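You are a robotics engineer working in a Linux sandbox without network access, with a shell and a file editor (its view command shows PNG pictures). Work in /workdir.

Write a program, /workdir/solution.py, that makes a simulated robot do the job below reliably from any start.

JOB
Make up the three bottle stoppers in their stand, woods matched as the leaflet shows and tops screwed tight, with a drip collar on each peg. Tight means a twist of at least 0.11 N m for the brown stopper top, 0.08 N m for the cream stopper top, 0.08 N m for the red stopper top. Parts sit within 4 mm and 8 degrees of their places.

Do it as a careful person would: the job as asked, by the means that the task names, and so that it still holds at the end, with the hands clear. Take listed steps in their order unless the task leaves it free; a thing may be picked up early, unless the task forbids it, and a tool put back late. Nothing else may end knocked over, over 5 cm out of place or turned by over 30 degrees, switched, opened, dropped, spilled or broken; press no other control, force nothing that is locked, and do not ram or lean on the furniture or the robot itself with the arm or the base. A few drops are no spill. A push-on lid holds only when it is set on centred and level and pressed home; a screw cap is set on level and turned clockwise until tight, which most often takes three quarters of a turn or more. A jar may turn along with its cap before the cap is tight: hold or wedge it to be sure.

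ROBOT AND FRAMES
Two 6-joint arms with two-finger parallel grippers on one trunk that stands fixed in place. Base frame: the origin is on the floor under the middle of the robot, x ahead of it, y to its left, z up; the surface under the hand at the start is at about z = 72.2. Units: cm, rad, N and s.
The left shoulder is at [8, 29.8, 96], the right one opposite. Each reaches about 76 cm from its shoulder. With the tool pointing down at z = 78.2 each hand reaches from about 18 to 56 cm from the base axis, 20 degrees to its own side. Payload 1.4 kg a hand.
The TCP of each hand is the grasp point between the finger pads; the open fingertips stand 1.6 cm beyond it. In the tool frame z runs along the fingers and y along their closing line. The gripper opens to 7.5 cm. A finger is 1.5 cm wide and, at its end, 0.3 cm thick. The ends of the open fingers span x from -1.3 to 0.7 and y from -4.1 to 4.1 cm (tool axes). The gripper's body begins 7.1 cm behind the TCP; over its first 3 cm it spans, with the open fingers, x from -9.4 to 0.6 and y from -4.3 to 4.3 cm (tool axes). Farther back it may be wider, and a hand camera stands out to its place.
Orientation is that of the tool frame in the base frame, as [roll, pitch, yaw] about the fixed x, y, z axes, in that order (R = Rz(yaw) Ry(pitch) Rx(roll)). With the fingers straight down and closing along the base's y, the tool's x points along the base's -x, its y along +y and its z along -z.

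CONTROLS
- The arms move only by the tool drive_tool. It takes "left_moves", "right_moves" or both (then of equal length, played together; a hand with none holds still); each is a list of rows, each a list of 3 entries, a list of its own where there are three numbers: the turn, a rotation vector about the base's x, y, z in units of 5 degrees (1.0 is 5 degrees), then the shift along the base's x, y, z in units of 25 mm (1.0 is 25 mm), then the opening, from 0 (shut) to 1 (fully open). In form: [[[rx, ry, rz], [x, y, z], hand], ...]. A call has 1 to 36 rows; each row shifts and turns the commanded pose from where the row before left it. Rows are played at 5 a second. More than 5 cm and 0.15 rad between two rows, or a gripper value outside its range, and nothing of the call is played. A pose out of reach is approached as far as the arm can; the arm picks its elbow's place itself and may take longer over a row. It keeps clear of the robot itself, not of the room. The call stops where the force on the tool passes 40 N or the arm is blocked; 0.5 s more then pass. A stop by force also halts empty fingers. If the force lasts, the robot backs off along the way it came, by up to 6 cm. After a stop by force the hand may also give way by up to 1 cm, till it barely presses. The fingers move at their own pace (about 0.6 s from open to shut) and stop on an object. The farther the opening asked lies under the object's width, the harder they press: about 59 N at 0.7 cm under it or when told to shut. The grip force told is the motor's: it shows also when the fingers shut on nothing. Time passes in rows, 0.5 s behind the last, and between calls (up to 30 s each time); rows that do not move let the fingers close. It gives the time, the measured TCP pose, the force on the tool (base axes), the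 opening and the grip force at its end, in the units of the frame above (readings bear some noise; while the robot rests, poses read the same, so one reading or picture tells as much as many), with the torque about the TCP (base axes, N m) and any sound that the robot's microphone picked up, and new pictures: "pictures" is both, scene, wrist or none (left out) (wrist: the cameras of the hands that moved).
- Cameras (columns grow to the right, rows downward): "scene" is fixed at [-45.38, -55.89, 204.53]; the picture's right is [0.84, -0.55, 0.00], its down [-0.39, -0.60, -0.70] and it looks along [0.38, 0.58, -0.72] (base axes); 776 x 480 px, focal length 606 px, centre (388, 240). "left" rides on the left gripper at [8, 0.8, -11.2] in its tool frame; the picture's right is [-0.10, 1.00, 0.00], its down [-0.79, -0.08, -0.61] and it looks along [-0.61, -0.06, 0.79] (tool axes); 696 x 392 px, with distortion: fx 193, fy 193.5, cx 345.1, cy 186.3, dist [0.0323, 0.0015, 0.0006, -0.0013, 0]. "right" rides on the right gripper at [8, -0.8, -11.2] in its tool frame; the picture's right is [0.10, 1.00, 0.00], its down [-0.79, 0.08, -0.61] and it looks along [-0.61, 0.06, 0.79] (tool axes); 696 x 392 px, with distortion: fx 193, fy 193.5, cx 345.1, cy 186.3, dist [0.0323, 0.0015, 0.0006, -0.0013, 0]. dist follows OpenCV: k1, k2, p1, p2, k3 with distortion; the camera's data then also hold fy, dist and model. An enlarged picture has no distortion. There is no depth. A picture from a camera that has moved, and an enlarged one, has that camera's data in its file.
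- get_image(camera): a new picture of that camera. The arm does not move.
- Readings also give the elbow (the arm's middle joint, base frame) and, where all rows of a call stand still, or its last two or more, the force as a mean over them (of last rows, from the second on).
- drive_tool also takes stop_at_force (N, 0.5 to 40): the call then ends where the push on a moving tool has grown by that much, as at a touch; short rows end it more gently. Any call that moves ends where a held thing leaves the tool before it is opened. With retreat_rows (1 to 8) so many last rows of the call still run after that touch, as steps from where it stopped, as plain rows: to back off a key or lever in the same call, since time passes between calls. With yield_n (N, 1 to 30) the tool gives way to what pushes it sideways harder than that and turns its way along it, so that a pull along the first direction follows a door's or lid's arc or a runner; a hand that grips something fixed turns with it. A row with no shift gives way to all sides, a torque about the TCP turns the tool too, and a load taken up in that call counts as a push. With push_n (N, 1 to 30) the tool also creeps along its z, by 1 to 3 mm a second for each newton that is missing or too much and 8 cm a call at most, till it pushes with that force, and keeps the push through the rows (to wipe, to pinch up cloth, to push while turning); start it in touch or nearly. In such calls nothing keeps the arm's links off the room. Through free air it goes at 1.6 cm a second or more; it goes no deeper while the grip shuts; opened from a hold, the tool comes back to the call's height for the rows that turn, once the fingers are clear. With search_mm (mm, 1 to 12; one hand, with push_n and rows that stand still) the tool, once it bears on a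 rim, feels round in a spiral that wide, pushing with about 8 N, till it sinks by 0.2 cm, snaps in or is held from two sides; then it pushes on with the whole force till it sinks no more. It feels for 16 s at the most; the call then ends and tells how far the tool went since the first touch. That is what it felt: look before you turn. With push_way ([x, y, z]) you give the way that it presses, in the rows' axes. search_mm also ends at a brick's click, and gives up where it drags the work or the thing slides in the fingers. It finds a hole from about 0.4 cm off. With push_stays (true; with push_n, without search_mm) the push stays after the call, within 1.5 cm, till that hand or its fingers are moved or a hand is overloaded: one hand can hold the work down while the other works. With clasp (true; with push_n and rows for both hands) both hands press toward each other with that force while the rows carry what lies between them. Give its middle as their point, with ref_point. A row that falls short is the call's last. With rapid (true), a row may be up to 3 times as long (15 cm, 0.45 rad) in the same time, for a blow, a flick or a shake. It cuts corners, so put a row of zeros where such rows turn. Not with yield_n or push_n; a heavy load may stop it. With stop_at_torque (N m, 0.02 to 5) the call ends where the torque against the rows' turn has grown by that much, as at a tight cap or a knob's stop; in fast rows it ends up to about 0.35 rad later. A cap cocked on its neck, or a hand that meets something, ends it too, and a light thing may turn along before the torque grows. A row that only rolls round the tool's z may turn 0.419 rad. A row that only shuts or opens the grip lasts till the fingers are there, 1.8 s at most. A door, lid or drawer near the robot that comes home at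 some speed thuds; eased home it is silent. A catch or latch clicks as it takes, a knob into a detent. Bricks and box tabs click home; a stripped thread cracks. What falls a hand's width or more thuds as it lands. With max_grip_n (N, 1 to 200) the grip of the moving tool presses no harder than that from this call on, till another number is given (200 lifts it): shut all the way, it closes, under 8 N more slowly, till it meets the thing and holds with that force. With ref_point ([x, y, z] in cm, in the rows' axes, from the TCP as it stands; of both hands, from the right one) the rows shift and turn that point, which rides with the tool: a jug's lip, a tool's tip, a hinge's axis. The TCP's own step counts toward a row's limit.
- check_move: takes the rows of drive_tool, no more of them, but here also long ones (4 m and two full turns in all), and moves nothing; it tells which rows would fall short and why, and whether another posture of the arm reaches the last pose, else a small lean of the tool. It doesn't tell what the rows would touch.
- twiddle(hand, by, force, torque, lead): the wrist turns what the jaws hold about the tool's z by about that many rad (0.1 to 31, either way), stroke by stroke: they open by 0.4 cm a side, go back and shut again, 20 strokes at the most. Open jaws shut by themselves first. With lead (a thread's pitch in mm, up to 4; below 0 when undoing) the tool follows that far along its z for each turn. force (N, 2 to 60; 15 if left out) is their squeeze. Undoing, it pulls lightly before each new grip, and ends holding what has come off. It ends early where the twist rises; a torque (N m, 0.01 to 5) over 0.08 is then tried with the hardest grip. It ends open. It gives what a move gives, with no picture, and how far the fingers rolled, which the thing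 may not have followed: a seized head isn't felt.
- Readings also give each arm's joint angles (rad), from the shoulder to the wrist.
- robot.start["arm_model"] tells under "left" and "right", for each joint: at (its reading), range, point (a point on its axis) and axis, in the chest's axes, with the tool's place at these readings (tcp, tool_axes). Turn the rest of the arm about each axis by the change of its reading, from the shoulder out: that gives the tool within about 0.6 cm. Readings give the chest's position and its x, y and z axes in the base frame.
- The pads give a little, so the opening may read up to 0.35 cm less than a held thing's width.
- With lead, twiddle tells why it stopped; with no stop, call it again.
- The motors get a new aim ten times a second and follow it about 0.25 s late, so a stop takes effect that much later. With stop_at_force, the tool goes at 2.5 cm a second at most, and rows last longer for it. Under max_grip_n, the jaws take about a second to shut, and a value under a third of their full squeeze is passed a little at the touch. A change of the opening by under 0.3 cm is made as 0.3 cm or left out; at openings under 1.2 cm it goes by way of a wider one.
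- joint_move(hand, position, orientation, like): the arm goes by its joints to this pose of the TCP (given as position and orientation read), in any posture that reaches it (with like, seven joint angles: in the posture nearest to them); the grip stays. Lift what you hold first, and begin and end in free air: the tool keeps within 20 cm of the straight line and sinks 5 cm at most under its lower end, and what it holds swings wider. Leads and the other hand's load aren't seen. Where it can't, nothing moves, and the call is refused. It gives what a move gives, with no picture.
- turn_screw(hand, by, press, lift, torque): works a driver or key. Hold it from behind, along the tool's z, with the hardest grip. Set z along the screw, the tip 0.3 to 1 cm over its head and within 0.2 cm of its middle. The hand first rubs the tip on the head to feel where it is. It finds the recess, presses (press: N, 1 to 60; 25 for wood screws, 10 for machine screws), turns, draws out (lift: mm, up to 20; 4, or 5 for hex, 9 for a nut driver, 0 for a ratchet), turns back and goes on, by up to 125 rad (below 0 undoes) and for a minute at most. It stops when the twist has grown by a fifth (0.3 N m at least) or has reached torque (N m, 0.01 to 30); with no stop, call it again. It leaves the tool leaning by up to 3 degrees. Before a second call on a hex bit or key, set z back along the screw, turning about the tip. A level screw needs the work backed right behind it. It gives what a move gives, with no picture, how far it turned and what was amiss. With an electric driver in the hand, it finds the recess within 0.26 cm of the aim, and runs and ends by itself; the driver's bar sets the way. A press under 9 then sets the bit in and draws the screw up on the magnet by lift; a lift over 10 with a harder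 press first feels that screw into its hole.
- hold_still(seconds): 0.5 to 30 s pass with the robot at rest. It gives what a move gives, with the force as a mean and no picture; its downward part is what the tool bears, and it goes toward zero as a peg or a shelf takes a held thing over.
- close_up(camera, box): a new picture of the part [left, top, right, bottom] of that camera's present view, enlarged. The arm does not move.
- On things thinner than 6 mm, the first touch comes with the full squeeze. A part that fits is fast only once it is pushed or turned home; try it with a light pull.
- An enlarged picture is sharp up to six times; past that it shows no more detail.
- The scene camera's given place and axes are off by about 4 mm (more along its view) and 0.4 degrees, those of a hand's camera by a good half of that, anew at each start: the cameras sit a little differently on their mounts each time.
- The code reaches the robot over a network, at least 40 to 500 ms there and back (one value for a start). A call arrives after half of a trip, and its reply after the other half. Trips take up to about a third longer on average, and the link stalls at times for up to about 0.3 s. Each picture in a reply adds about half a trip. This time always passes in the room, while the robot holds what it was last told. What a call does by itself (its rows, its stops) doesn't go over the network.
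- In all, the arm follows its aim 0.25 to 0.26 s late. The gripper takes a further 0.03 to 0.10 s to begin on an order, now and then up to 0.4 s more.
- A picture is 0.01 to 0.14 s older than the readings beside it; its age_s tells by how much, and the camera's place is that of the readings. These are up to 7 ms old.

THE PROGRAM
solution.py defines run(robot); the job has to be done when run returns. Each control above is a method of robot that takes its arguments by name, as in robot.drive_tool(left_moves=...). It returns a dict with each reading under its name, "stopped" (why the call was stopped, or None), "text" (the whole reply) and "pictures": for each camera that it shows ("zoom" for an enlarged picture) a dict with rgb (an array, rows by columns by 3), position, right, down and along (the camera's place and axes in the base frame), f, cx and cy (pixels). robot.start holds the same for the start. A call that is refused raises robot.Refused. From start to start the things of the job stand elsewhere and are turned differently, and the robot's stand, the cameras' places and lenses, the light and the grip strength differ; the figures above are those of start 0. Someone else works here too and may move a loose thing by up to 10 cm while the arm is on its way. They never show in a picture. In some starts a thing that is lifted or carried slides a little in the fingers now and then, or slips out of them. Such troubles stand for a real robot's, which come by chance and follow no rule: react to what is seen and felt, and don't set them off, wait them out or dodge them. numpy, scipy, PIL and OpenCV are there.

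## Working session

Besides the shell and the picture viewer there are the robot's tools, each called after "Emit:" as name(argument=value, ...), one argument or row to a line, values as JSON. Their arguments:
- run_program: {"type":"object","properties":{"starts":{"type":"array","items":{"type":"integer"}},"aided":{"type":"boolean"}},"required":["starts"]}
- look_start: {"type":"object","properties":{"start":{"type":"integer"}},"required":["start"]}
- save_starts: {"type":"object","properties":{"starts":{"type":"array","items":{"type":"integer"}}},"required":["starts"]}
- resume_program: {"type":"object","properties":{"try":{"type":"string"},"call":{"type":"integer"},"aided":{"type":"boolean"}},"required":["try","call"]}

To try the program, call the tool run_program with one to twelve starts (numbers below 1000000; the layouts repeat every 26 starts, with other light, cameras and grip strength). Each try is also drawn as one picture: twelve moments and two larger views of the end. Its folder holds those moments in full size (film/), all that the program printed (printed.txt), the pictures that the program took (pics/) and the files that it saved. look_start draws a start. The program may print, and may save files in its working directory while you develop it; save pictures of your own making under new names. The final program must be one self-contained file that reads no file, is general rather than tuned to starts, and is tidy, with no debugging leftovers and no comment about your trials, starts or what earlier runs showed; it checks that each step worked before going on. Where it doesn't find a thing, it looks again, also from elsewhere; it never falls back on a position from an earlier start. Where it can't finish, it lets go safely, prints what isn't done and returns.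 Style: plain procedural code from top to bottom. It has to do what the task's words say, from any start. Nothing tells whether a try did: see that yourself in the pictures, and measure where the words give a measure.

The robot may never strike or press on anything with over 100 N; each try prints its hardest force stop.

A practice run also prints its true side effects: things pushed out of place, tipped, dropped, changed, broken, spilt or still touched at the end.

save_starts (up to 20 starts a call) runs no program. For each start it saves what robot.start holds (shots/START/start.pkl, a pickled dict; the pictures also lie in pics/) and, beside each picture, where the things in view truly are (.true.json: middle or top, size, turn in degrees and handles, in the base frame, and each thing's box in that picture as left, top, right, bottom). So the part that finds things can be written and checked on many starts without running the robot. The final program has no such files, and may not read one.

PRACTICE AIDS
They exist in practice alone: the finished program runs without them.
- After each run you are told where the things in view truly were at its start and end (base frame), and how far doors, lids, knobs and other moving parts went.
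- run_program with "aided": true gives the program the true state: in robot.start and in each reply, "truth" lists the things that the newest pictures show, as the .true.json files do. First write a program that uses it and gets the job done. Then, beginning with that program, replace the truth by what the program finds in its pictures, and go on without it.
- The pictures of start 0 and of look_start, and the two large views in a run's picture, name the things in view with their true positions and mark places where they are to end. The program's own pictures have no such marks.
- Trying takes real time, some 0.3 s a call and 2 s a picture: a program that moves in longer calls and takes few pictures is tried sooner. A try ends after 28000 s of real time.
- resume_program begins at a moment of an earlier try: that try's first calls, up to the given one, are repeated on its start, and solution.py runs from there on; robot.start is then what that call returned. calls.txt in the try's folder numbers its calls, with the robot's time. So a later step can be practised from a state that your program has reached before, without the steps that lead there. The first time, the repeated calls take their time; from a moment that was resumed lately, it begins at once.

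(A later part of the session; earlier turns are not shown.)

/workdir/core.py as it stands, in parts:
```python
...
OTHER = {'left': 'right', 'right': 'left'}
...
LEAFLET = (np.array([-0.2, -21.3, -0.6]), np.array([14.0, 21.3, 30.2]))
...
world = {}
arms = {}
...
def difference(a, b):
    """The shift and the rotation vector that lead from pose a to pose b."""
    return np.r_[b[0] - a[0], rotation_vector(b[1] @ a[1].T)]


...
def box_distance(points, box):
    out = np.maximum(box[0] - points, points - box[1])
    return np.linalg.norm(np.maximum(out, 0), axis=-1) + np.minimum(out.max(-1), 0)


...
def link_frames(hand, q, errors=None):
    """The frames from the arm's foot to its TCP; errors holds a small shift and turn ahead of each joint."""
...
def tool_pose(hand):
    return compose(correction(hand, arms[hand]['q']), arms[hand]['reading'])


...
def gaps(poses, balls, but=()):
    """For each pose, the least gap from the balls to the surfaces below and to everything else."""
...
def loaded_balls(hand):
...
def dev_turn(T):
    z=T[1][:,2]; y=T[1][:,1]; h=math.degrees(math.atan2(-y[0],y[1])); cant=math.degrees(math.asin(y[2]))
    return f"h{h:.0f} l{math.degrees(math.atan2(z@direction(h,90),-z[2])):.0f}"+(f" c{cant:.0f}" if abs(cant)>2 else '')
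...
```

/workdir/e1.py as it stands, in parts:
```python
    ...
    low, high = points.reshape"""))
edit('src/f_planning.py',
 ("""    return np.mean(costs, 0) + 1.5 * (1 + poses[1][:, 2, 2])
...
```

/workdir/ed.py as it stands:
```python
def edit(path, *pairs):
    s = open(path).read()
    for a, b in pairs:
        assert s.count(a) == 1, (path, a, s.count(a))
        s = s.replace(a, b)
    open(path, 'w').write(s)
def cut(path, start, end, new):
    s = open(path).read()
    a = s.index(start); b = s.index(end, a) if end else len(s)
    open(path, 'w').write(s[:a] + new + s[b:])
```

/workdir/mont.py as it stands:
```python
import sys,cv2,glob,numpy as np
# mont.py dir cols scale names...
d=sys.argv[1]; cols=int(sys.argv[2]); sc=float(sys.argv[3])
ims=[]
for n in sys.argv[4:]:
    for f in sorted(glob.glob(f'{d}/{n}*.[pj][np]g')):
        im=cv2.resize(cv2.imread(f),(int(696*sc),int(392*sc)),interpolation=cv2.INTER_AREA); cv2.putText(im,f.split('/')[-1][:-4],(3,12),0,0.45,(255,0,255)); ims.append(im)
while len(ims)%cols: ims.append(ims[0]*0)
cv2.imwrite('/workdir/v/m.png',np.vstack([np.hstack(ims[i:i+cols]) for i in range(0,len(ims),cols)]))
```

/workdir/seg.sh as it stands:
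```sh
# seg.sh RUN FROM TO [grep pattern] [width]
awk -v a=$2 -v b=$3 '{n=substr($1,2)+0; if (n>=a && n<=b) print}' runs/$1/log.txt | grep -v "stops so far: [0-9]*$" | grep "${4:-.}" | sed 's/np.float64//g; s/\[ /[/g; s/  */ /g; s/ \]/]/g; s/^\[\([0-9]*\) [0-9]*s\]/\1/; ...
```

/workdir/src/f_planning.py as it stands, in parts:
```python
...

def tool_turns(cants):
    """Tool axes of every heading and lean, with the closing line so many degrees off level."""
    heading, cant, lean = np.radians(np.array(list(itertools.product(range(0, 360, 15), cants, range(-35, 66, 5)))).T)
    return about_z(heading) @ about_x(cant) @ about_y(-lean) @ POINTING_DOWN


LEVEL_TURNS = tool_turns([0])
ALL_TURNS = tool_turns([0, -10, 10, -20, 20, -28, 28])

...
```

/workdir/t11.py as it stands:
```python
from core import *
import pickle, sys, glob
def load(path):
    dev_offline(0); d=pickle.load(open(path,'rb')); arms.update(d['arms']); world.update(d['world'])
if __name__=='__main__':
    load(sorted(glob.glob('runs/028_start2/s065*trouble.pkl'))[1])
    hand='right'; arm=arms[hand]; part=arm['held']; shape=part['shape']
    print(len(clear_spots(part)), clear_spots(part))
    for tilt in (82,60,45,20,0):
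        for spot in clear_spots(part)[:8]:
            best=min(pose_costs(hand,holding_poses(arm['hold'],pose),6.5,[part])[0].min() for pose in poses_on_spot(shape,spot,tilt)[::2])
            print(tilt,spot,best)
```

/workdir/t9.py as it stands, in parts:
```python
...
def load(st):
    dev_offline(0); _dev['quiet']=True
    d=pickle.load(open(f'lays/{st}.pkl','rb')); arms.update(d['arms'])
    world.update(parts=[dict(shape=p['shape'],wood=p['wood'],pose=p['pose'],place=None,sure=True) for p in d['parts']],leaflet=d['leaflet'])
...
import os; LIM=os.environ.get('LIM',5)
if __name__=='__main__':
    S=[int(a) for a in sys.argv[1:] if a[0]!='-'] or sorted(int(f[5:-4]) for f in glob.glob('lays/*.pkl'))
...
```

```bash
cd /workdir && export OMP_NUM_THREADS=1 && python - <<'EOF'
from ed import *
edit('src/f_planning.py', ("def tool_turns(cants):", "def tool_turns(cants, leans):"),
 ('''"""Tool axes of every heading and lean, with the closing line so many degrees off level."""''', '''"""Tool axes of every heading and these leans, with the closing line so many degrees off level."""'''),
 ("cants, range(-35, 66, 5))", "cants, leans)"),
 ("LEVEL_TURNS = tool_turns([0])", "# Far parts leave a narrow choice of leans, between the arm's reach and the camera's meeting the board.\nLEVEL_TURNS = tool_turns([0], range(-35, 66, 5))"),
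 ("tool_turns([0, -10, 10, -20, 20, -28, 28])", "tool_turns([0, -10, 10, -20, 20, -28, 28], [*range(-35, 41, 5), *np.arange(42, 53, 1.5), 55, 60, 65])"))
EOF
python build.py; timeout 500 python t9.py 25 14 20 22 19 17
```

```text
25 B[51.26 -1.07] | crin 5.9 L[h-16 l40 c-10>h-12 l74] | ctop 11.7 R[h32 l48 c-10>h-0 l51 @[-11. -31.]] R[h75 l-35>h60 l55] (14s)
14 B[48.14 -5.47] | btop 11.0 R[h75 l51 c-10>h-74 l54 c-7 @[-11. -32.]] R[h-90 l-35>h60 l37] (14s)
20 B[42.15  8.78] | ctop 11.8 R[h43 l44 c-28>h-64 l48 c-15 @[-12. -34.]] R[h-45 l-35>h60 l55] (15s)
22 B[48.71  4.06] | rtop 8.9 R[h7 l50 c20>h-60 l42 @[-10. -23.]] R[h105 l-35>h50 l52] (16s)
19 B[48.04 -0.53] | brin 6.8 L[h24 l45 c10>h-157 l-30 c7 @[-11.  -9.]] R[h-0 l25>h30 l25] (17s)
17 B[46.91  3.65] | scon 6.3 L[h24 l30 c-10>h78 l14 @[-12.  30.]] L[h75 l-35>h-0 l56] (16s)
```

Emit:
run_program(
  starts=[25,14,20,22,19,17,16,2,0,18],
  aided=true,
)

```text
start 25: the program ran to its end; ended at 1514 s after 974 calls; force stops 0; side effects: none; picture: runs/031_start25/film.png
truly, at the start (base frame, cm): steel stopper cone middle [53.0, 30.3, 77.3], turned 102.0 degrees; cream spacer ring middle [69.3, 20.6, 73.8], turned -73.0 degrees; steel stopper cone middle [40.0, 36.5, 77.3], turned 11.0 degrees; red spacer ring middle [51.7, 35.2, 74.2], turned -154.0 degrees; steel stopper cone middle [63.5, 24.4, 77.3], turned 140.0 degrees; brown spacer ring middle [43.5, 27.5, 74.2], turned -10.0 degrees; wide drip collar middle [58.5, -32.8, 74.4], turned -69.0 degrees; wide drip collar middle [47.0, -40.9, 74.4], turned 80.0 degrees; brown stopper top middle [47.3, -26.0, 75.1], turned -123.0 degrees; cream stopper top middle [72.0, -12.5, 73.8], turned 14.0 degrees; red stopper top middle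 [39.4, -11.4, 75.2], turned -170.0 degrees; stopper parts board middle [52.5, -1.0, 74.8], turned -90.0 degrees; walnut stopper stand middle [58.5, -1.0, 76.7], turned -90.0 degrees
truly, at the end (base frame, cm): steel stopper cone middle [58.5, -6.9, 77.7], turned -11.0 degrees; cream spacer ring middle [58.5, 4.8, 79.8], turned -59.0 degrees; steel stopper cone middle [58.5, -1.0, 77.7], turned 69.0 degrees; red spacer ring middle [58.5, -1.0, 79.8], turned -68.0 degrees; steel stopper cone middle [58.5, 4.7, 77.7], turned 142.0 degrees; brown spacer ring middle [58.5, -6.9, 79.8], turned 150.0 degrees; wide drip collar middle [58.6, 9.9, 78.6], turned -169.0 degrees; wide drip collar middle [58.5, -11.9, 78.6], turned -138.0 degrees; brown stopper top middle [58.5, 4.7, 82.8], turned 166.0 degrees; cream stopper top middle [58.5, -1.0, 83.0], turned -72.0 degrees; red stopper top middle [58.5, -6.9, 82.4], turned -129.0 degrees; plywood offcut middle [-9.8, 65.0, 74.9], turned 3.0 degrees
Trying again: the cream ring has not been found.
Trying again: the cream ring has not been found.
Trying again: the red top is not where it was.
All three stoppers are made up, and both collars are on their pegs.

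start 14: the program ran to its end; ended at 1242 s after 693 calls; force stops 0; side effects: none; picture: runs/031_start14/film.png
truly, at the start (base frame, cm): steel stopper cone middle [49.0, 28.0, 77.3], turned 70.0 degrees; cream spacer ring middle [49.1, 22.6, 74.2], turned -108.0 degrees; steel stopper cone middle [36.6, 30.8, 77.3], turned -114.0 degrees; red spacer ring middle [58.1, 23.5, 74.2], turned -80.0 degrees; steel stopper cone middle [40.8, 20.5, 77.3], turned 32.0 degrees; brown spacer ring middle [34.8, 18.8, 74.2], turned 121.0 degrees; wide drip collar middle [36.1, -28.9, 74.4], turned 27.0 degrees; wide drip collar middle [32.0, -18.0, 74.4], turned -91.0 degrees; brown stopper top middle [66.5, -1.5, 73.9], turned -8.0 degrees; cream stopper top middle [51.0, -31.0, 75.1], turned -132.0 degrees; red stopper top middle [52.6, -39.0, 75.2], turned 66.0 degrees; stopper parts board middle [47.5, -6.0, 74.8], turned -90.0 degrees; walnut stopper stand middle [53.5, -6.0, 76.7], turned -90.0 degrees
truly, at the end (base frame, cm): steel stopper cone middle [53.5, -6.0, 77.7], turned 59.0 degrees; cream spacer ring middle [53.3, -0.1, 79.8], turned -149.0 degrees; steel stopper cone middle [53.4, -11.7, 77.7], turned -140.0 degrees; red spacer ring middle [53.4, -6.0, 79.8], turned 1.0 degrees; steel stopper cone middle [53.4, -0.1, 77.7], turned -146.0 degrees; brown spacer ring middle [53.4, -11.8, 79.8], turned -75.0 degrees; wide drip collar middle [53.5, -16.8, 78.6], turned -32.0 degrees; wide drip collar middle [53.4, 4.9, 78.6], turned -68.0 degrees; brown stopper top middle [53.4, -0.1, 82.8], turned -16.0 degrees; cream stopper top middle [53.5, -6.0, 83.0], turned 153.0 degrees; red stopper top middle [53.4, -11.7, 82.5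], turned 152.0 degrees; plywood offcut middle [-14.8, 60.0, 74.9], turned 3.0 degrees
Taking hold of the cone again: the fingers did not close on the cone.
All three stoppers are made up, and both collars are on their pegs.

start 20: the program ran to its end; ended at 1489 s after 720 calls; force stops 0; side effects: none; picture: runs/031_start20/film.png
truly, at the start (base frame, cm): steel stopper cone middle [32.7, 46.1, 77.3], turned 58.0 degrees; cream spacer ring middle [43.1, 37.3, 74.2], turned -35.0 degrees; steel stopper cone middle [28.0, 38.8, 77.3], turned -166.0 degrees; red spacer ring middle [49.3, 36.6, 74.2], turned 146.0 degrees; steel stopper cone middle [43.5, 47.9, 77.3], turned -147.0 degrees; brown spacer ring middle [57.8, 35.5, 74.2], turned -111.0 degrees; wide drip collar middle [49.3, -21.0, 74.4], turned -97.0 degrees; wide drip collar middle [37.3, -14.5, 74.4], turned 28.0 degrees; brown stopper top middle [53.3, -11.9, 75.1], turned 25.0 degrees; cream stopper top middle [63.6, 2.3, 73.8], turned 157.0 degrees; red stopper top middle [57.8, -4.6, 75.2], turned 16.0 degrees; stopper parts board middle [42.5, 9.0, 74.8], turned -90.0 degrees; walnut stopper stand middle [48.5, 9.0, 76.7], turned -90.0 degrees
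truly, at the end (base frame, cm): steel stopper cone middle [48.6, 3.2, 77.7], turned 38.0 degrees; cream spacer ring middle [48.6, 14.8, 79.8], turned 62.0 degrees; steel stopper cone middle [48.6, 9.0, 77.7], turned -11.0 degrees; red spacer ring middle [48.6, 9.0, 79.8], turned 11.0 degrees; steel stopper cone middle [48.6, 14.8, 77.7], turned -41.0 degrees; brown spacer ring middle [48.6, 3.3, 79.8], turned -32.0 degrees; wide drip collar middle [48.6, -1.8, 78.6], turned -18.0 degrees; wide drip collar middle [48.5, 19.9, 78.6], turned -49.0 degrees; brown stopper top middle [48.6, 14.8, 82.8], turned 36.0 degrees; cream stopper top middle [48.6, 9.0, 83.0], turned 87.0 degrees; red stopper top middle [48.6, 3.2, 82.4], turned 38.0 degrees
All three stoppers are made up, and both collars are on their pegs.

start 22: the program did not end by itself; ended at 111 s after 86 calls; force stops 0; side effects: none; picture: runs/031_start22/film.png
truly, at the start (base frame, cm): steel stopper cone middle [32.3, 28.9, 77.3], turned 25.0 degrees; cream spacer ring middle [47.3, 39.0, 74.2], turned 23.0 degrees; steel stopper cone middle [48.1, 29.9, 77.3], turned -177.0 degrees; red spacer ring middle [36.2, 38.3, 74.2], turned -90.0 degrees; steel stopper cone middle [48.1, 23.1, 77.3], turned -95.0 degrees; brown spacer ring middle [39.5, 31.8, 74.2], turned -123.0 degrees; wide drip collar middle [38.7, -32.9, 74.4], turned -148.0 degrees; wide drip collar middle [41.9, 3.3, 74.4], turned -125.0 degrees; brown stopper top middle [45.6, -19.2, 75.1], turned 54.0 degrees; cream stopper top middle [34.1, -2.8, 75.1], turned -38.0 degrees; red stopper top middle [72.3, -20.8, 73.9], turned -96.0 degrees; stopper parts board middle [47.5, 4.0, 74.8], turned -90.0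 degrees; walnut stopper stand middle [53.5, 4.0, 76.7], turned -90.0 degrees
truly, at the end (base frame, cm): steel stopper cone middle [32.3, 28.9, 77.3], turned 25.0 degrees; cream spacer ring middle [47.3, 39.0, 74.2], turned 23.0 degrees; steel stopper cone middle [48.1, 29.9, 77.3], turned -177.0 degrees; red spacer ring middle [36.2, 38.3, 74.2], turned -90.0 degrees; steel stopper cone middle [48.1, 23.1, 77.3], turned -95.0 degrees; wide drip collar middle [38.7, -32.9, 74.4], turned -148.0 degrees; wide drip collar middle [41.9, 3.3, 74.4], turned -125.0 degrees; brown stopper top middle [45.6, -19.2, 75.1], turned 54.0 degrees; cream stopper top middle [34.1, -2.8, 75.1], turned -38.0 degrees; red stopper top middle [72.3, -20.8, 73.9], turned -96.0 degrees; walnut stopper stand middle [53.5, 4.0, 76.7], turned -90.0 degrees; stopper parts board middle [47.5, 4.0, 74.8], turned -90.0 degrees; stopper set leaflet middle [82.3, 1.6, 85.5], turned -92.0 degrees

start 19: the program did not end by itself; ended at 99 s after 76 calls; force stops 0; side effects: none; picture: runs/031_start19/film.png
truly, at the start (base frame, cm): steel stopper cone middle [34.0, 37.0, 77.3], turned 159.0 degrees; cream spacer ring middle [47.4, 35.8, 74.2], turned 1.0 degrees; steel stopper cone middle [35.9, 21.6, 77.3], turned 59.0 degrees; red spacer ring middle [54.7, 36.2, 74.2], turned 89.0 degrees; steel stopper cone middle [56.7, 25.6, 77.3], turned -59.0 degrees; brown spacer ring middle [65.3, 22.9, 73.7], turned -81.0 degrees; wide drip collar middle [40.3, -40.2, 74.4], turned -46.0 degrees; wide drip collar middle [64.4, -23.2, 74.1], turned 155.0 degrees; brown stopper top middle [53.2, -26.5, 75.1], turned 99.0 degrees; cream stopper top middle [60.9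, -16.4, 75.1], turned 100.0 degrees; red stopper top middle [44.2, -29.3, 75.2], turned -57.0 degrees
truly, at the end (base frame, cm): steel stopper cone middle [34.0, 37.0, 77.3], turned 159.0 degrees; cream spacer ring middle [47.4, 35.8, 74.2], turned 1.0 degrees; steel stopper cone middle [35.9, 21.6, 77.3], turned 59.0 degrees; red spacer ring middle [54.7, 36.2, 74.2], turned 89.0 degrees; steel stopper cone middle [56.7, 25.6, 77.3], turned -59.0 degrees; brown spacer ring middle [65.3, 22.9, 73.7], turned -81.0 degrees; wide drip collar middle [40.3, -40.2, 74.4], turned -46.0 degrees; wide drip collar middle [64.4, -23.2, 74.1], turned 155.0 degrees; brown stopper top middle [53.2, -26.5, 75.1], turned 99.0 degrees; cream stopper top middle [60.9, -16.4, 75.1], turned 100.0 degrees; red stopper top middle [44.2, -29.3, 75.2], turned -57.0 degrees; stopper parts board middle [47.5, -1.0, 74.8], turned -90.0 degrees; walnut stopper stand middle [53.5, -1.0, 76.7], turned -90.0 degrees

start 17: the program ran to its end; ended at 991 s after 734 calls; force stops 0; side effects: none; picture: runs/031_start17/film.png
truly, at the start (base frame, cm): steel stopper cone middle [55.1, 31.3, 77.3], turned -92.0 degrees; cream spacer ring middle [64.3, 23.0, 73.8], turned -60.0 degrees; steel stopper cone middle [35.6, 42.7, 77.3], turned -170.0 degrees; red spacer ring middle [42.8, 30.0, 74.2], turned 81.0 degrees; steel stopper cone middle [67.5, 32.2, 73.4], turned -86.0 degrees; brown spacer ring middle [54.5, 40.8, 74.2], turned -49.0 degrees; wide drip collar middle [30.6, -15.2, 74.1], turned 18.0 degrees; wide drip collar middle [55.1, -33.6, 74.4], turned 70.0 degrees; brown stopper top middle [33.8, -4.1, 75.1], turned -89.0 degrees; cream stopper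 top middle [54.3, -19.7, 75.1], turned -145.0 degrees; red stopper top middle [39.9, -35.7, 75.2], turned 41.0 degrees
truly, at the end (base frame, cm): steel stopper cone middle [53.5, 4.0, 77.7], turned -154.0 degrees; cream spacer ring middle [53.7, 9.9, 79.8], turned -134.0 degrees; steel stopper cone middle [53.5, -1.7, 77.7], turned -124.0 degrees; red spacer ring middle [53.6, 4.0, 79.8], turned 97.0 degrees; steel stopper cone middle [53.6, 9.8, 77.7], turned -34.0 degrees; brown spacer ring middle [53.6, -1.7, 79.8], turned 77.0 degrees; wide drip collar middle [53.5, -6.9, 78.6], turned -35.0 degrees; wide drip collar middle [53.7, 14.9, 78.6], turned 170.0 degrees; brown stopper top middle [53.6, 9.8, 82.8], turned -172.0 degrees; cream stopper top middle [53.5, 4.0, 83.0], turned 114.0 degrees; red stopper top middle [53.5, -1.7, 82.4], turned 86.0 degrees
Trying again: the fingers did not close on the red ring.
All three stoppers are made up, and both collars are on their pegs.

start 16: the program ran to its end; ended at 1302 s after 802 calls; force stops 1, the hardest at 40 N; side effects: none; picture: runs/031_start16/film.png
truly, at the start (base frame, cm): steel stopper cone middle [46.9, 33.3, 77.3], turned 75.0 degrees; cream spacer ring middle [29.9, 30.8, 74.2], turned -173.0 degrees; steel stopper cone middle [52.5, 30.5, 77.3], turned -154.0 degrees; red spacer ring middle [52.2, 39.4, 74.2], turned 95.0 degrees; steel stopper cone middle [28.9, 42.9, 77.3], turned -56.0 degrees; brown spacer ring middle [31.7, 37.7, 74.2], turned -176.0 degrees; wide drip collar middle [32.5, -16.0, 74.4], turned -170.0 degrees; wide drip collar middle [56.1, -19.5, 74.4], turned -139.0 degrees; brown stopper top middle [30.8, -33.0, 75.1], turned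 85.0 degrees; cream stopper top middle [29.7, -3.3, 75.1], turned 83.0 degrees; red stopper top middle [30.7, 8.9, 75.2], turned -32.0 degrees; stopper parts board middle [42.5, 4.0, 74.8], turned -90.0 degrees; walnut stopper stand middle [48.5, 4.0, 76.7], turned -90.0 degrees
truly, at the end (base frame, cm): steel stopper cone middle [52.0, -0.1, 77.7], turned 49.0 degrees; cream spacer ring middle [50.4, 11.3, 79.8], turned -115.0 degrees; steel stopper cone middle [50.4, 11.3, 77.7], turned 87.0 degrees; red spacer ring middle [51.2, 5.6, 79.8], turned -153.0 degrees; steel stopper cone middle [51.2, 5.6, 77.7], turned -163.0 degrees; brown spacer ring middle [52.0, 0.0, 79.8], turned -170.0 degrees; wide drip collar middle [52.7, -5.1, 78.6], turned -143.0 degrees; wide drip collar middle [49.7, 16.5, 78.6], turned 130.0 degrees; brown stopper top middle [50.4, 11.3, 82.8], turned -142.0 degrees; cream stopper top middle [51.2, 5.6, 83.0], turned -153.0 degrees; red stopper top middle [52.0, -0.1, 82.4], turned -145.0 degrees
Trying again: the cream top is not where it was.
Trying again: the right arm was stopped: stopped in row 2 (right hand): the force on the tool passed its limit at 40 N (the readings are from after the stop); the commanded pose is now the measured one.
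All three stoppers are made up, and both collars are on their pegs.

start 2: the program ran to its end; ended at 858 s after 695 calls; force stops 0; side effects: none; picture: runs/031_start2/film.png
truly, at the start (base frame, cm): steel stopper cone middle [30.4, 22.8, 77.3], turned -42.0 degrees; cream spacer ring middle [37.8, 29.7, 74.2], turned -80.0 degrees; steel stopper cone middle [44.1, 37.2, 77.3], turned 25.0 degrees; red spacer ring middle [57.6, 20.4, 74.2], turned 48.0 degrees; steel stopper cone middle [50.1, 33.1, 77.3], turned 126.0 degrees; brown spacer ring middle [43.9, 24.9, 74.2], turned -14.0 degrees; wide drip collar middle [49.3, -41.7, 74.2], turned 159.0 degrees; wide drip collar middle [28.9, -31.2, 74.4], turned -2.0 degrees; brown stopper top middle [32.2, -16.6, 75.1], turned -25.0 degrees; cream stopper top middle [31.8, -23.3, 75.1], turned -4.0 degrees; red stopper top middle [43.9, -31.1, 75.2], turned -103.0 degrees; stopper parts board middle [42.5, -1.0, 74.8], turned -90.0 degrees; walnut stopper stand middle [48.5, -1.0, 76.7], turned -90.0 degrees
truly, at the end (base frame, cm): steel stopper cone middle [48.4, 4.7, 77.7], turned 39.0 degrees; cream spacer ring middle [48.4, 4.8, 79.8], turned -112.0 degrees; steel stopper cone middle [48.4, -6.9, 77.7], turned 77.0 degrees; red spacer ring middle [48.5, -1.1, 79.8], turned 81.0 degrees; steel stopper cone middle [48.4, -1.1, 77.7], turned 106.0 degrees; brown spacer ring middle [48.3, -6.9, 79.8], turned -110.0 degrees; wide drip collar middle [48.5, 9.9, 78.6], turned -125.0 degrees; wide drip collar middle [48.3, -12.0, 78.6], turned -33.0 degrees; brown stopper top middle [48.4, 4.7, 82.8], turned -166.0 degrees; cream stopper top middle [48.4, -1.1, 83.0], turned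 -127.0 degrees; red stopper top middle [48.4, -6.9, 82.4], turned -98.0 degrees
Trying again: the red collar does not sit at its place.
All three stoppers are made up, and both collars are on their pegs.

start 0: the program ran to its end; ended at 1037 s after 827 calls; force stops 2, the hardest at 40 N; side effects: none; picture: runs/031_start0/film.png
truly, at the start (base frame, cm): steel stopper cone middle [54.1, 33.6, 77.3], turned -18.0 degrees; cream spacer ring middle [44.3, 46.9, 74.2], turned -46.0 degrees; steel stopper cone middle [40.3, 36.2, 77.3], turned -43.0 degrees; red spacer ring middle [29.1, 31.7, 74.2], turned 33.0 degrees; steel stopper cone middle [35.2, 28.2, 77.3], turned 175.0 degrees; brown spacer ring middle [46.9, 40.3, 74.2], turned -141.0 degrees; wide drip collar middle [32.8, -7.1, 74.4], turned 80.0 degrees; wide drip collar middle [45.7, -27.2, 74.4], turned -5.0 degrees; brown stopper top middle [61.3, 18.2, 73.9], turned 68.0 degrees; cream stopper top middle [56.6, -8.5, 75.1], turned 32.0 degrees; red stopper top middle [31.0, 4.0, 75.2], turned 62.0 degrees; stopper parts board middle [42.5, 9.0, 74.8], turned -90.0 degrees; walnut stopper stand middle [48.5, 9.0, 76.7], turned -90.0 degrees
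truly, at the end (base frame, cm): steel stopper cone middle [48.5, 9.1, 77.7], turned -79.0 degrees; cream spacer ring middle [48.6, 14.9, 79.8], turned -91.0 degrees; steel stopper cone middle [48.6, 3.2, 77.7], turned -6.0 degrees; red spacer ring middle [48.5, 9.1, 79.8], turned -170.0 degrees; steel stopper cone middle [48.6, 14.8, 77.7], turned 56.0 degrees; brown spacer ring middle [48.6, 3.3, 79.8], turned 126.0 degrees; wide drip collar middle [48.7, 19.9, 78.6], turned 99.0 degrees; wide drip collar middle [48.6, -1.9, 78.6], turned 115.0 degrees; brown stopper top middle [48.6, 14.8, 82.8], turned -1.0 degrees; cream stopper top middle [48.5, 9.1, 83.0], turned 91.0 degrees; red stopper top middle [48.6, 3.2, 82.4], turned 93.0 degrees
Trying again: the cream top is not where it was.
Trying again: the cream top is not where it was.
Trying again: the left arm was stopped: stopped in row 1 (left hand): the force on the tool passed its limit at 40 N (the readings are from after the stop); the commanded pose is now the measured one.
Taking hold of the cone again: the fingers did not close on the cone.
Taking hold of the cone again: the fingers did not close on the cone.
Taking hold of the cone again: the fingers did not close on the cone.
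Trying again: the loose cream stopper could not be tightened.
Trying again: the left arm was stopped: stopped in row 1 (left hand): the force on the tool passed its limit at 40 N (the readings are from after the stop); the commanded pose is now the measured one.
Not done: the middle top.

start 18: the program did not end by itself; ended at 134 s after 96 calls; force stops 0; side effects: none; picture: runs/031_start18/film.png
truly, at the start (base frame, cm): steel stopper cone middle [58.0, 30.3, 77.3], turned 140.0 degrees; cream spacer ring middle [29.6, 38.7, 74.2], turned 16.0 degrees; steel stopper cone middle [49.7, 21.0, 75.5], turned -129.0 degrees; red spacer ring middle [47.2, 38.1, 74.2], turned -166.0 degrees; steel stopper cone middle [57.6, 38.7, 74.6], turned 27.0 degrees; brown spacer ring middle [49.4, 32.6, 74.2], turned -9.0 degrees; wide drip collar middle [56.8, -4.5, 74.4], turned -5.0 degrees; wide drip collar middle [37.5, -32.8, 74.4], turned 21.0 degrees; brown stopper top middle [53.1, -16.6, 75.1], turned -117.0 degrees; cream stopper top middle [30.0, 4.1, 75.1], turned -119.0 degrees; red stopper top middle [36.3, -0.5, 75.2], turned -30.0 degrees; stopper parts board middle [42.5, 4.0, 74.8], turned -90.0 degrees; walnut stopper stand middle [48.5, 3.9, 76.7], turned -90.0 degrees
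truly, at the end (base frame, cm): steel stopper cone middle [58.0, 30.3, 77.3], turned 140.0 degrees; steel stopper cone middle [49.7, 21.0, 75.5], turned -129.0 degrees; red spacer ring middle [47.2, 38.1, 74.2], turned -166.0 degrees; steel stopper cone middle [57.6, 38.7, 74.6], turned 27.0 degrees; brown spacer ring middle [49.4, 32.6, 74.2], turned -9.0 degrees; wide drip collar middle [56.8, -4.5, 74.4], turned -5.0 degrees; wide drip collar middle [37.5, -32.8, 74.4], turned 21.0 degrees; brown stopper top middle [53.1, -16.6, 75.1], turned -117.0 degrees; cream stopper top middle [30.0, 4.1, 75.1], turned -119.0 degrees; red stopper top middle [36.3, -0.5, 75.2], turned -30.0 degrees; walnut stopper stand middle [48.5, 3.9, 76.7], turned -90.0 degrees; stopper parts board middle [42.5, 4.0, 74.8], turned -90.0 degrees
```

```bash
cd /workdir; for s in 22 19 18; do tail -3 runs/031_start$s/log.txt | cut -c1-200; tail -5 runs/031_start$s/printed.txt; ls runs/031_start$s | grep -v '^[zk]' | tr '\n' ' '; done; python brief.py 031 | sed 's/ L p1//g; s/ R p1//g'
```

```text
[78 104s] sight left True 0.29 310 0.93 [-0.08 -0.09 -0.04  0.11  0.01 -0.  ] 1.04
[82 107s] sight left True 0.31 308 0.8 [0.06 0.06 0.01 0.01 0.08 0.  ] 0.43
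[85 110s] sight left True 0.29 150 0.84 [-0.06 -0.03 -0.1   0.07  0.06  0.07] 0.99
calls.txt film film.png log.txt pics printed.txt solution.py [66 94s] sight left True 0.29 124 0.86 [-0.05 -0.09 -0.07  0.04  0.   -0.1 ] 1.09
[71 96s] sight left True 0.29 176 0.75 [-0.09  0.09  0.01 -0.06 -0.19  0.18] 1.67
[75 99s] sight left True 0.32 245 0.84 [-0.07  0.02  0.03 -0.15 -0.17  0.04] 0.91
calls.txt film film.png log.txt pics printed.txt solution.py [88 129s] sight left True 0.29 175 0.89 [ 0.02 -0.03 -0.02  0.01  0.12  0.03] 0.27
[91 132s] sight left True 0.3 291 0.82 [ 0.03 -0.02 -0.06 -0.03  0.08 -0.2 ] 0.77
[94 134s] sight left True 0.29 214 0.85 [-0.32 -0.11 -0.21 -0.18  0.73  0.07] 15.88
calls.txt film film.png log.txt pics printed.txt solution.py == runs/031_start0 826 1033s | 79:r.stecon | 105:m.stecon | 131:l.stecon | 157:r.brorin | 183:m.redrin | 211:l.crerin | 237:r.redtop L p3 s7:0.35 p1 | 361:m.cretop R(3.64) [!!365 cream top is not where it was] | 375:l.brotop L(3.01) put s11:0.47 p1 | 516:m.cretop L(5.04) <516 route 14.72> [!!519 cream top is not where it was] <520 route 13.89> [!!521 left arm in row 1 (left hand): force on tool passed its limit at 40 N (read] | 532:m.cretop R(6.09) put L(3.06) put lift[0.09, 0.05, 0.44, 0.92] p2 <624 route 22.6> [!!662 MEET fingers did not close on cone 2.95] [!!704 MEET fingers did not close on cone 3.08] [!!707 loose cream stopper could not be tightened] p1 | 727:m.loocresto L [!!734 left arm in row 1 (left hand): force on tool passed its limit at 40 N (read] | 745:l.redcol | 771:r.redcol
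== runs/031_start14 692 1232s | 79:r.stecon | 107:m.stecon | 133:l.stecon | 160:m.redrin | 186:l.crerin | 212:r.brorin | 239:m.cretop R(3.64) put s6:0.29 p1 | 359:r.redtop R p2 [!!408 MEET fingers did not close on cone 2.94] s6:0.41 p1 | 483:l.brotop R(11.23) <483 route 54.57> put <493 route 55.5> s7:0.2 p1 | 609:r.redcol | 638:l.redcol
== runs/031_start16 801 1293s | 84:r.stecon | 112:m.stecon | 141:l.stecon | 167:r.brorin | 194:m.redrin | 221:l.crerin | 248:l.brotop R(3.35) put R p4 s7:0.47 p1 | 402:m.cretop R(3.64) put [!!420 cream top is not where it was] | 430:r.redtop lift[0.09, 0.15, 0.02, 0.01] [!!460 right arm in row 2 (right hand): force on tool passed its limit at 40 N (re] p1 | 479:m.cretop R(3.23) put s9:0.3 p1 | 613:r.looredsto R s6:0.44 p1 | 700:l.redcol R(3.01) put | 745:r.redcol
== runs/031_start17 733 986s | 82:r.stecon | 112:m.stecon | 139:l.stecon L(6.56) put L | 188:r.brorin | 215:m.redrin L(2.74) [!!222 fingers did not close on red ring] | 246:l.crerin L(2.14) p1 | 273:m.redrin | 299:m.cretop R(3.2) put s6:0.25 p1 | 420:r.redtop s7:0.21 p1 | 529:l.brotop s7:0.24 p1 | 635:l.redcol R(3.11) put | 681:r.redcol
== runs/031_start18 94 134s 
== runs/031_start19 75 99s 
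== runs/031_start2 694 852s | 97:r.stecon | 128:m.stecon | 156:l.stecon | 182:r.brorin L(2.7) p2 | 218:m.redrin | 245:l.crerin L p2 | 279:l.brotop R(2.39) p1 s7:0.21 p1 | 386:m.cretop R s7:0.2 p1 | 497:r.redtop s7:0.33 p1 | 602:l.redcol R(2.67) p1 [!!628 red collar does not sit at its place] | 639:r.redcol
== runs/031_start20 719 1481s | 93:r.stecon | 121:m.stecon | 148:l.stecon | 174:r.brorin L p4 | 227:m.redrin L p2 | 261:l.crerin | 287:l.brotop R(3.02) put s7:0.24 p1 | 413:r.redtop s6:0.41 p1 | 515:m.cretop R(12.19) <515 route 8.01> put <525 route 8.64> s7:0.23 p1 | 640:r.redcol | 667:l.redcol
== runs/031_start22 85 110s 
== runs/031_start25 973 1507s | 149:r.stecon | 176:m.stecon | 203:l.stecon | 233:r.brorin | 261:m.redrin | 290:l.crerin [!!290 cream ring has not been found] | 408:l.crerin [!!408 cream ring has not been found] | 462:l.crerin L(6.03) p1 | 488:l.brotop R p4 s7:0.34 p1 | 622:r.redtop R [!!625 red top is not where it was] | 647:r.redtop s6:0.34 p1 | 750:m.cretop R(13.49) put s7:0.36 p1 | 876:l.redcol R(3.36) put | 921:r.redcol
```

```bash
cd /workdir && free -m; cat /sys/fs/cgroup/memory.max /sys/fs/cgroup/memory.peak /sys/fs/cgroup/memory.events 2>/dev/null; dmesg 2>/dev/null | tail -5; for s in 22 19 18; do tail -2 runs/031_start$s/calls.txt; ls runs/031_start$s/pics | wc -l; done; du -sh runs; df -h /workdir | tail -1
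```

```text
               total        used        free      shared  buff/cache   available
Mem:            3984         348        3243          13         624        3635
Swap:              0           0           0
85 110.2 s get_image
86 110.5 s close_up
118
75 99.0 s get_image
76 99.2 s close_up
104
95 134.1 s close_up
96 134.3 s close_up
134
2.9G	runs
/dev/vda        252G  4.6G   77G   6% /
```

```bash
cd /workdir && sh seg.sh 031_start16 446 461 'hold\|STAND\|follow\|stroke\|LIFT\|call\|  at\|peck\|meeting\|MEET\|route\|sight' 150; echo; grep -h 'STAND' runs/031_start*/log.txt | cut -c1-150; echo; sh seg.sh 031_start0 516 521 . 150;  sh seg.sh 031_start0 727 734 . 150; python mont.py runs/031_start16 3 0.6 z0457 z0458 z0459 z046
```

```text
446 sight right True .27 197 .75 [-.01 -.12 . .02 .01 -.05] .94
447 hold red top .62 72 slid [.03 .01 -.04] [.38 .19 -.14] err [-.02 .1 -.06] tilt .5/1 ray [.21 .71 -.68]
451 peck 0 from [-.05 .08 .49]
452 at [.03 .02 -.83]
454 stroke 120 [.1 .02 -.84]
457 follow None .02 94 [.07 . .01 -. . .29]
457 follow (2, 2, .15) .11 95 [1.74 1.06 -.05 .02 . 9.51]
457 follow (11, 11, .4) .19 98 [3.25 .27 .01 -.01 -.01 18.9]
457 sight right False .29 7 .04 [-.02 -. -.01 .01 .07 -.03] .09
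458 LIFTED? [.09 .15 .02 .01] err [.98 .74 1.6] tilt 11.0/9
458 meeting [36. 2. 11. -8. 9.] .45 .49
460 call drive_tool {} STOPPED stopped in row 2 (right hand): the force on the tool passed its limit at 40 N (the readings are from after the stop); t

[741 944s] STAND [ 7.   -0.21  0.  ] -0.21 0.72 75 ['true [6.1 0. ] -90.0']
[744 947s] STAND [ 5.34 -0.03 -0.  ] -0.42 0.6 114 ['true [6.1 0. ] -90.0']
[770 974s] STAND [ 6.12 -0.08 -0.  ] -0.08 0.61 78 ['true [6.1 0. ] -90.0']
[462 722s] STAND [9.59 2.02 0.  ] 7.96 0.65 100 ['true [8.7 1.6] -82.0']
[465 728s] STAND [9.08 1.75 0.  ] 7.86 0.7 177 ['true [8.7 1.6] -82.0']
[702 1151s] STAND [8.62 1.69 0.  ] 7.86 0.63 54 ['true [8.7 1.6] -82.0']

516 SEATED? tight brown stopper left [(.44), (.48), (.44), (.34), (.27)] 105 [-.01 .25 .09] 1.53 err [-.1 -. .05] tilt .0/0
516 STEP 2 middle cream top
516 PLAN cream top left 5.04 h72 l-32 c-20 opening 4.85 stations 350
516 route left 14.72
518 follow None .04 84 [-.02 .02 -.02 .02 .01 -.1]
518 follow (2, 2, .15) .52 75 [2.1 -1.04 -.01 -.03 .02 -1.38]
518 follow (11, 11, .4) .51 75 [2.1 -1.03 -.01 -.04 .02 -1.38]
518 sight left False .29 2 .02 [.02 -.05 -.01 -.08 -.03 -.] .27
519 confirm cream top [(.13), (.0)] 39 moved [-1.2 .46 -.05] err [-1.18 .39 .06] tilt 89.0/90
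519 TROUBLE the cream top is not where it was
520 route left 13.89
521 call drive_tool {} STOPPED stopped in row 1 (left hand): the force on the tool passed its limit at 40 N (the readings are from after the stop); th
521 TROUBLE the left arm was stopped: stopped in row 1 (left hand): the force on the tool passed its limit at 40 N (the readings are from after the st
727 SEATED? loose cream stopper middle [(.67), (.68), (.69), (.38), (.32)] 113 [.03 -.21 -.09] 2.05 err [-.1 . .05] tilt .0/0
727 STEP 2 middle loose cream stopper
727 PLAN loose cream stopper left .02 h60 l10 opening 4.9 stations 0
729 follow None .41 94 [-.08 -.01 .13 -.07 -.06 .59]
729 follow (2, 2, .15) .7 88 [.17 .21 -.12 .02 .05 .04]
729 sight left False .28 170 .58 [-.14 .06 .01 -.09 -.08 -.17] 2.12
730 confirm loose cream stopper [(.66)] 99 moved [.1 .05 -.24] err [. .06 -.19] tilt .1/0
732 steer .9 [-.04 .04 -2.03] -> [-.34 .04 -.49]
733 steer .1 [-.34 .04 -1.29] -> [-.15 .01 .15]
734 call drive_tool {'max_grip_n': 40} STOPPED stopped in row 1 (left hand): the force on the tool passed its limit at 40 N (the readings are from aft
734 TROUBLE the left arm was stopped: stopped in row 1 (left hand): the force on the tool passed its limit at 40 N (the readings are from after the st
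```

View /workdir/v/m.png

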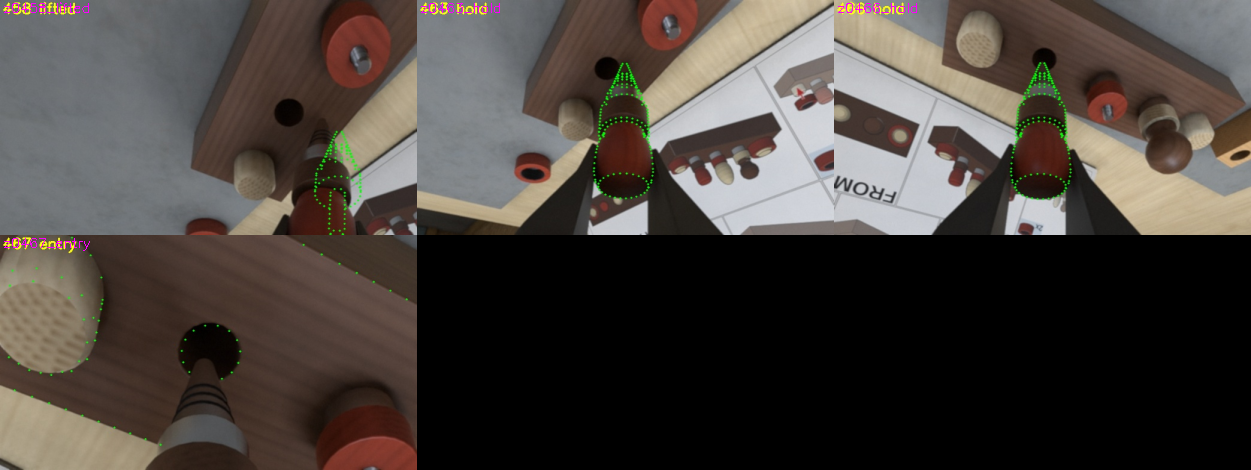

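```bash
cd /workdir && export OMP_NUM_THREADS=1 && sed -n '452,462p' runs/031_start16/calls.txt | tr '\n' ';'; echo; sed -n '516,522p' runs/031_start0/calls.txt | tr '\n' ';'; echo; sh seg.sh 031_start16 430 445 'PLAN\|seating' 150; cat > pn.py <<'EOF'
# pn.py RUN CALL... : picture files of these calls
import sys,glob,os
def pic_of(run,call):
    L=[l.split() for l in open(f'runs/{run}/calls.txt')]
    P=sorted({int(os.path.basename(f).split('_')[0]) for f in glob.glob(f'runs/{run}/pics/*.png')})[1:]
    C=[int(l[0]) for l in L if l[3] in ('get_image','close_up')]
    return glob.glob(f'runs/{run}/pics/{P[C.index(call)]:03d}_*.png')[0]
if __name__=='__main__':
    for c in sys.argv[2:]: print(pic_of(sys.argv[1],int(c)))
EOF
python - <<'EOF'
from pn import *
import cv2,numpy as np,json
ims=[]
for r,cs in (('031_start16',(457,458)),('031_start0',(518,519))):
    for c in cs:
        p=pic_of(r,c); j=json.load(open(p[:-4]+'.json')); print(c,p,j['position'],j['age_s']); ims.append(cv2.imread(p))
cv2.imwrite('v/m.png',np.vstack([np.hstack(ims[:2]),np.hstack(ims[2:])]))
EOF
```

```text
452 704.1 s drive_tool;453 705.2 s drive_tool;454 710.7 s drive_tool;455 712.0 s drive_tool;456 714.2 s drive_tool;457 714.5 s get_image;458 716.8 s close_up;459 718.7 s drive_tool;460 719.9 s drive_tool;461 721.5 s drive_tool;462 721.9 s get_image;
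516 657.6 s close_up;517 666.0 s drive_tool;518 666.1 s get_image;519 667.4 s close_up;520 668.3 s drive_tool;521 668.9 s drive_tool;522 669.9 s drive_tool;
430 PLAN red top right .09 h149 l20 opening 4.9 stations 0
440 seating .09 h69 l19 detour 2.0
457 runs/031_start16/pics/505_right.png [43.95, 9.47, 98.64] 0.036
458 runs/031_start16/pics/506_zoom.png [43.73, 9.3, 97.54] 0.048
518 runs/031_start0/pics/561_left.png [50.42, -9.51, 96.0] 0.099
519 runs/031_start0/pics/562_zoom.png [50.48, -9.54, 95.87] 0.103Traceback (most recent call last):
  File "<stdin>", line 7, in <module>
    return _nx.concatenate(arrs, 1, dtype=dtype, casting=casting)
           ~~~~~~~~~~~~~~~^^^^^^^^^^^^^^^^^^^^^^^^^^^^^^^^^^^^^^^
ValueError: all the input array dimensions except for the concatenation axis must match exactly, but along dimension 0, the array at index 0 has size 392 and the array at index 1 has size 390
```

View /workdir/v/m.png

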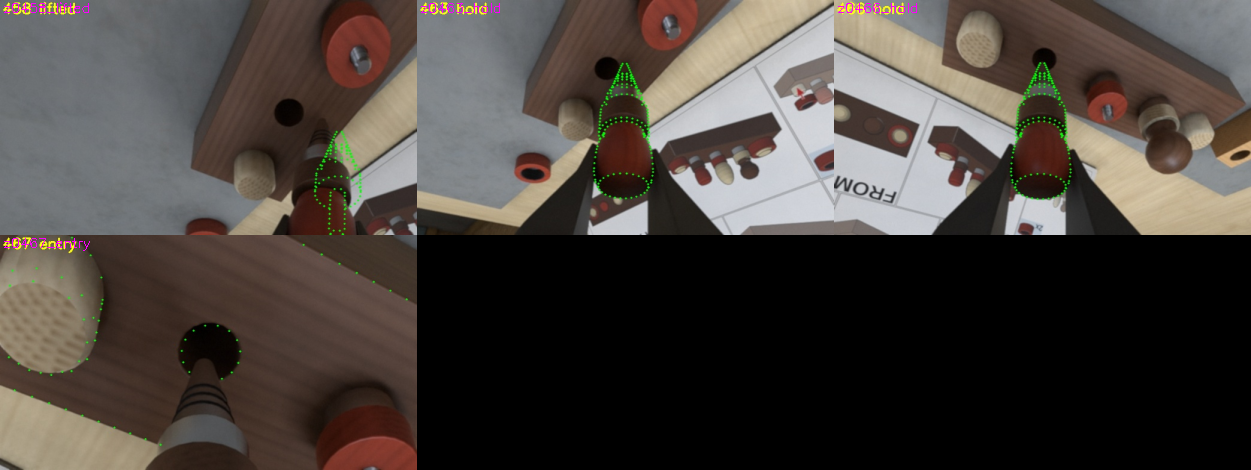

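```bash
cd /workdir && python - <<'EOF'
from pn import *
import cv2,numpy as np,json
ims=[]
for r,cs in (('031_start16',(457,462)),('031_start0',(518,519))):
    for c in cs:
        p=pic_of(r,c); ims.append(cv2.resize(cv2.imread(p),(560,316)))
cv2.imwrite('v/m.png',np.vstack([np.hstack(ims[:2]),np.hstack(ims[2:])]))
EOF
export OMP_NUM_THREADS=1; cat > t16.py <<'EOF'
from t11 import *
for f,h in (('runs/031_start16/s0460_trouble.pkl','right'),('runs/031_start0/s0519_trouble.pkl','left'),('runs/031_start0/s0521_trouble.pkl','left'),('runs/031_start0/s0734_trouble.pkl','left')):
    load(f); a=arms[h]; print(f, 'q',a['q'],'tool',tool_pose(h)[0],dev_turn(tool_pose(h)),'aim-reading',difference(a['reading'],a['aim']),'leaflet',world['leaflet'][0], 'gaps',gaps(tool_pose(h),loaded_balls(h)))
    F=link_frames(h,a['q'],a['errors']); print('   elbow',F[2][0],'J4',F[3][0],'W',F[4][0], 'leaf dist',[box_distance((p-world['leaflet'][0])@world['leaflet'][1],LEAFLET).round(1) for p in (F[3][0],F[4][0])], 'other',tool_pose(OTHER[h])[0], arms[OTHER[h]]['q'])
EOF
python t16.py
```

```text
runs/031_start16/s0460_trouble.pkl q [0.62 1.13 0.48 1.26 1.88 1.55] tool [10.21 -2.84 14.2 ] h-50 l20 c9 aim-reading [0. 0. 0. 0. 0. 0.] leaflet [22.44 -5.81 -0.57] gaps (np.float64(4.151576196098455), np.float64(1.6654521446785158))
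   elbow [-13.98 -18.54  32.87] J4 [ 6.08 -4.21 37.84] W [ 7.26 -3.46 30.63] leaf dist [np.float64(33.0), np.float64(28.4)] other [-20.33  44.31  23.33] [-0.8   0.05  1.83  1.26  1.57 -0.19]
runs/031_start0/s0519_trouble.pkl q [0.5  1.35 0.48 0.73 1.12 1.74] tool [ 15.66 -18.12   9.6 ] h72 l-32 c-22 aim-reading [-0.45  0.14 -1.46  0.01  0.03  0.01] leaflet [26.08 -8.93 -0.57] gaps (np.float64(6.951258324792646), np.float64(3.8361999219414837))
   elbow [-9.93  8.16 27.72] J4 [12.18 -3.76 27.18] W [15.16 -5.33 20.64] leaf dist [np.float64(25.9), np.float64(20.0)] other [-20.22 -56.15  24.09] [-0.8   0.03  1.83  1.28  1.57 -0.19]
runs/031_start0/s0521_trouble.pkl q [0.5  1.4  0.54 0.79 1.12 1.74] tool [ 13.28 -16.77   4.64] h72 l-29 c-13 aim-reading [0. 0. 0. 0. 0. 0.] leaflet [26.08 -8.93 -0.57] gaps (np.float64(2.375253857301203), np.float64(0.19127975179853968))
   elbow [-9.71  8.1  26.56] J4 [12.28 -3.67 23.51] W [14.33 -4.74 16.53] leaf dist [np.float64(24.0), np.float64(18.7)] other [-20.19 -56.12  24.1 ] [-0.79  0.03  1.83  1.28  1.57 -0.19]
runs/031_start0/s0734_trouble.pkl q [0.46 0.8  1.25 0.98 1.75 1.48] tool [ 5.84 -0.1  10.24] h60 l10 aim-reading [0. 0. 0. 0. 0. 0.] leaflet [26.08 -8.93 -0.57] gaps (np.float64(4.342533588161977), np.float64(-1.2733706602492405))
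   elbow [-15.49  12.03  40.25] J4 [ 6.43  1.24 34.47] W [ 6.57  1.18 27.13] leaf dist [np.float64(34.9), np.float64(31.1)] other [-20.21 -56.21  24.29] [-0.79  0.03  1.82  1.29  1.57 -0.19]
```

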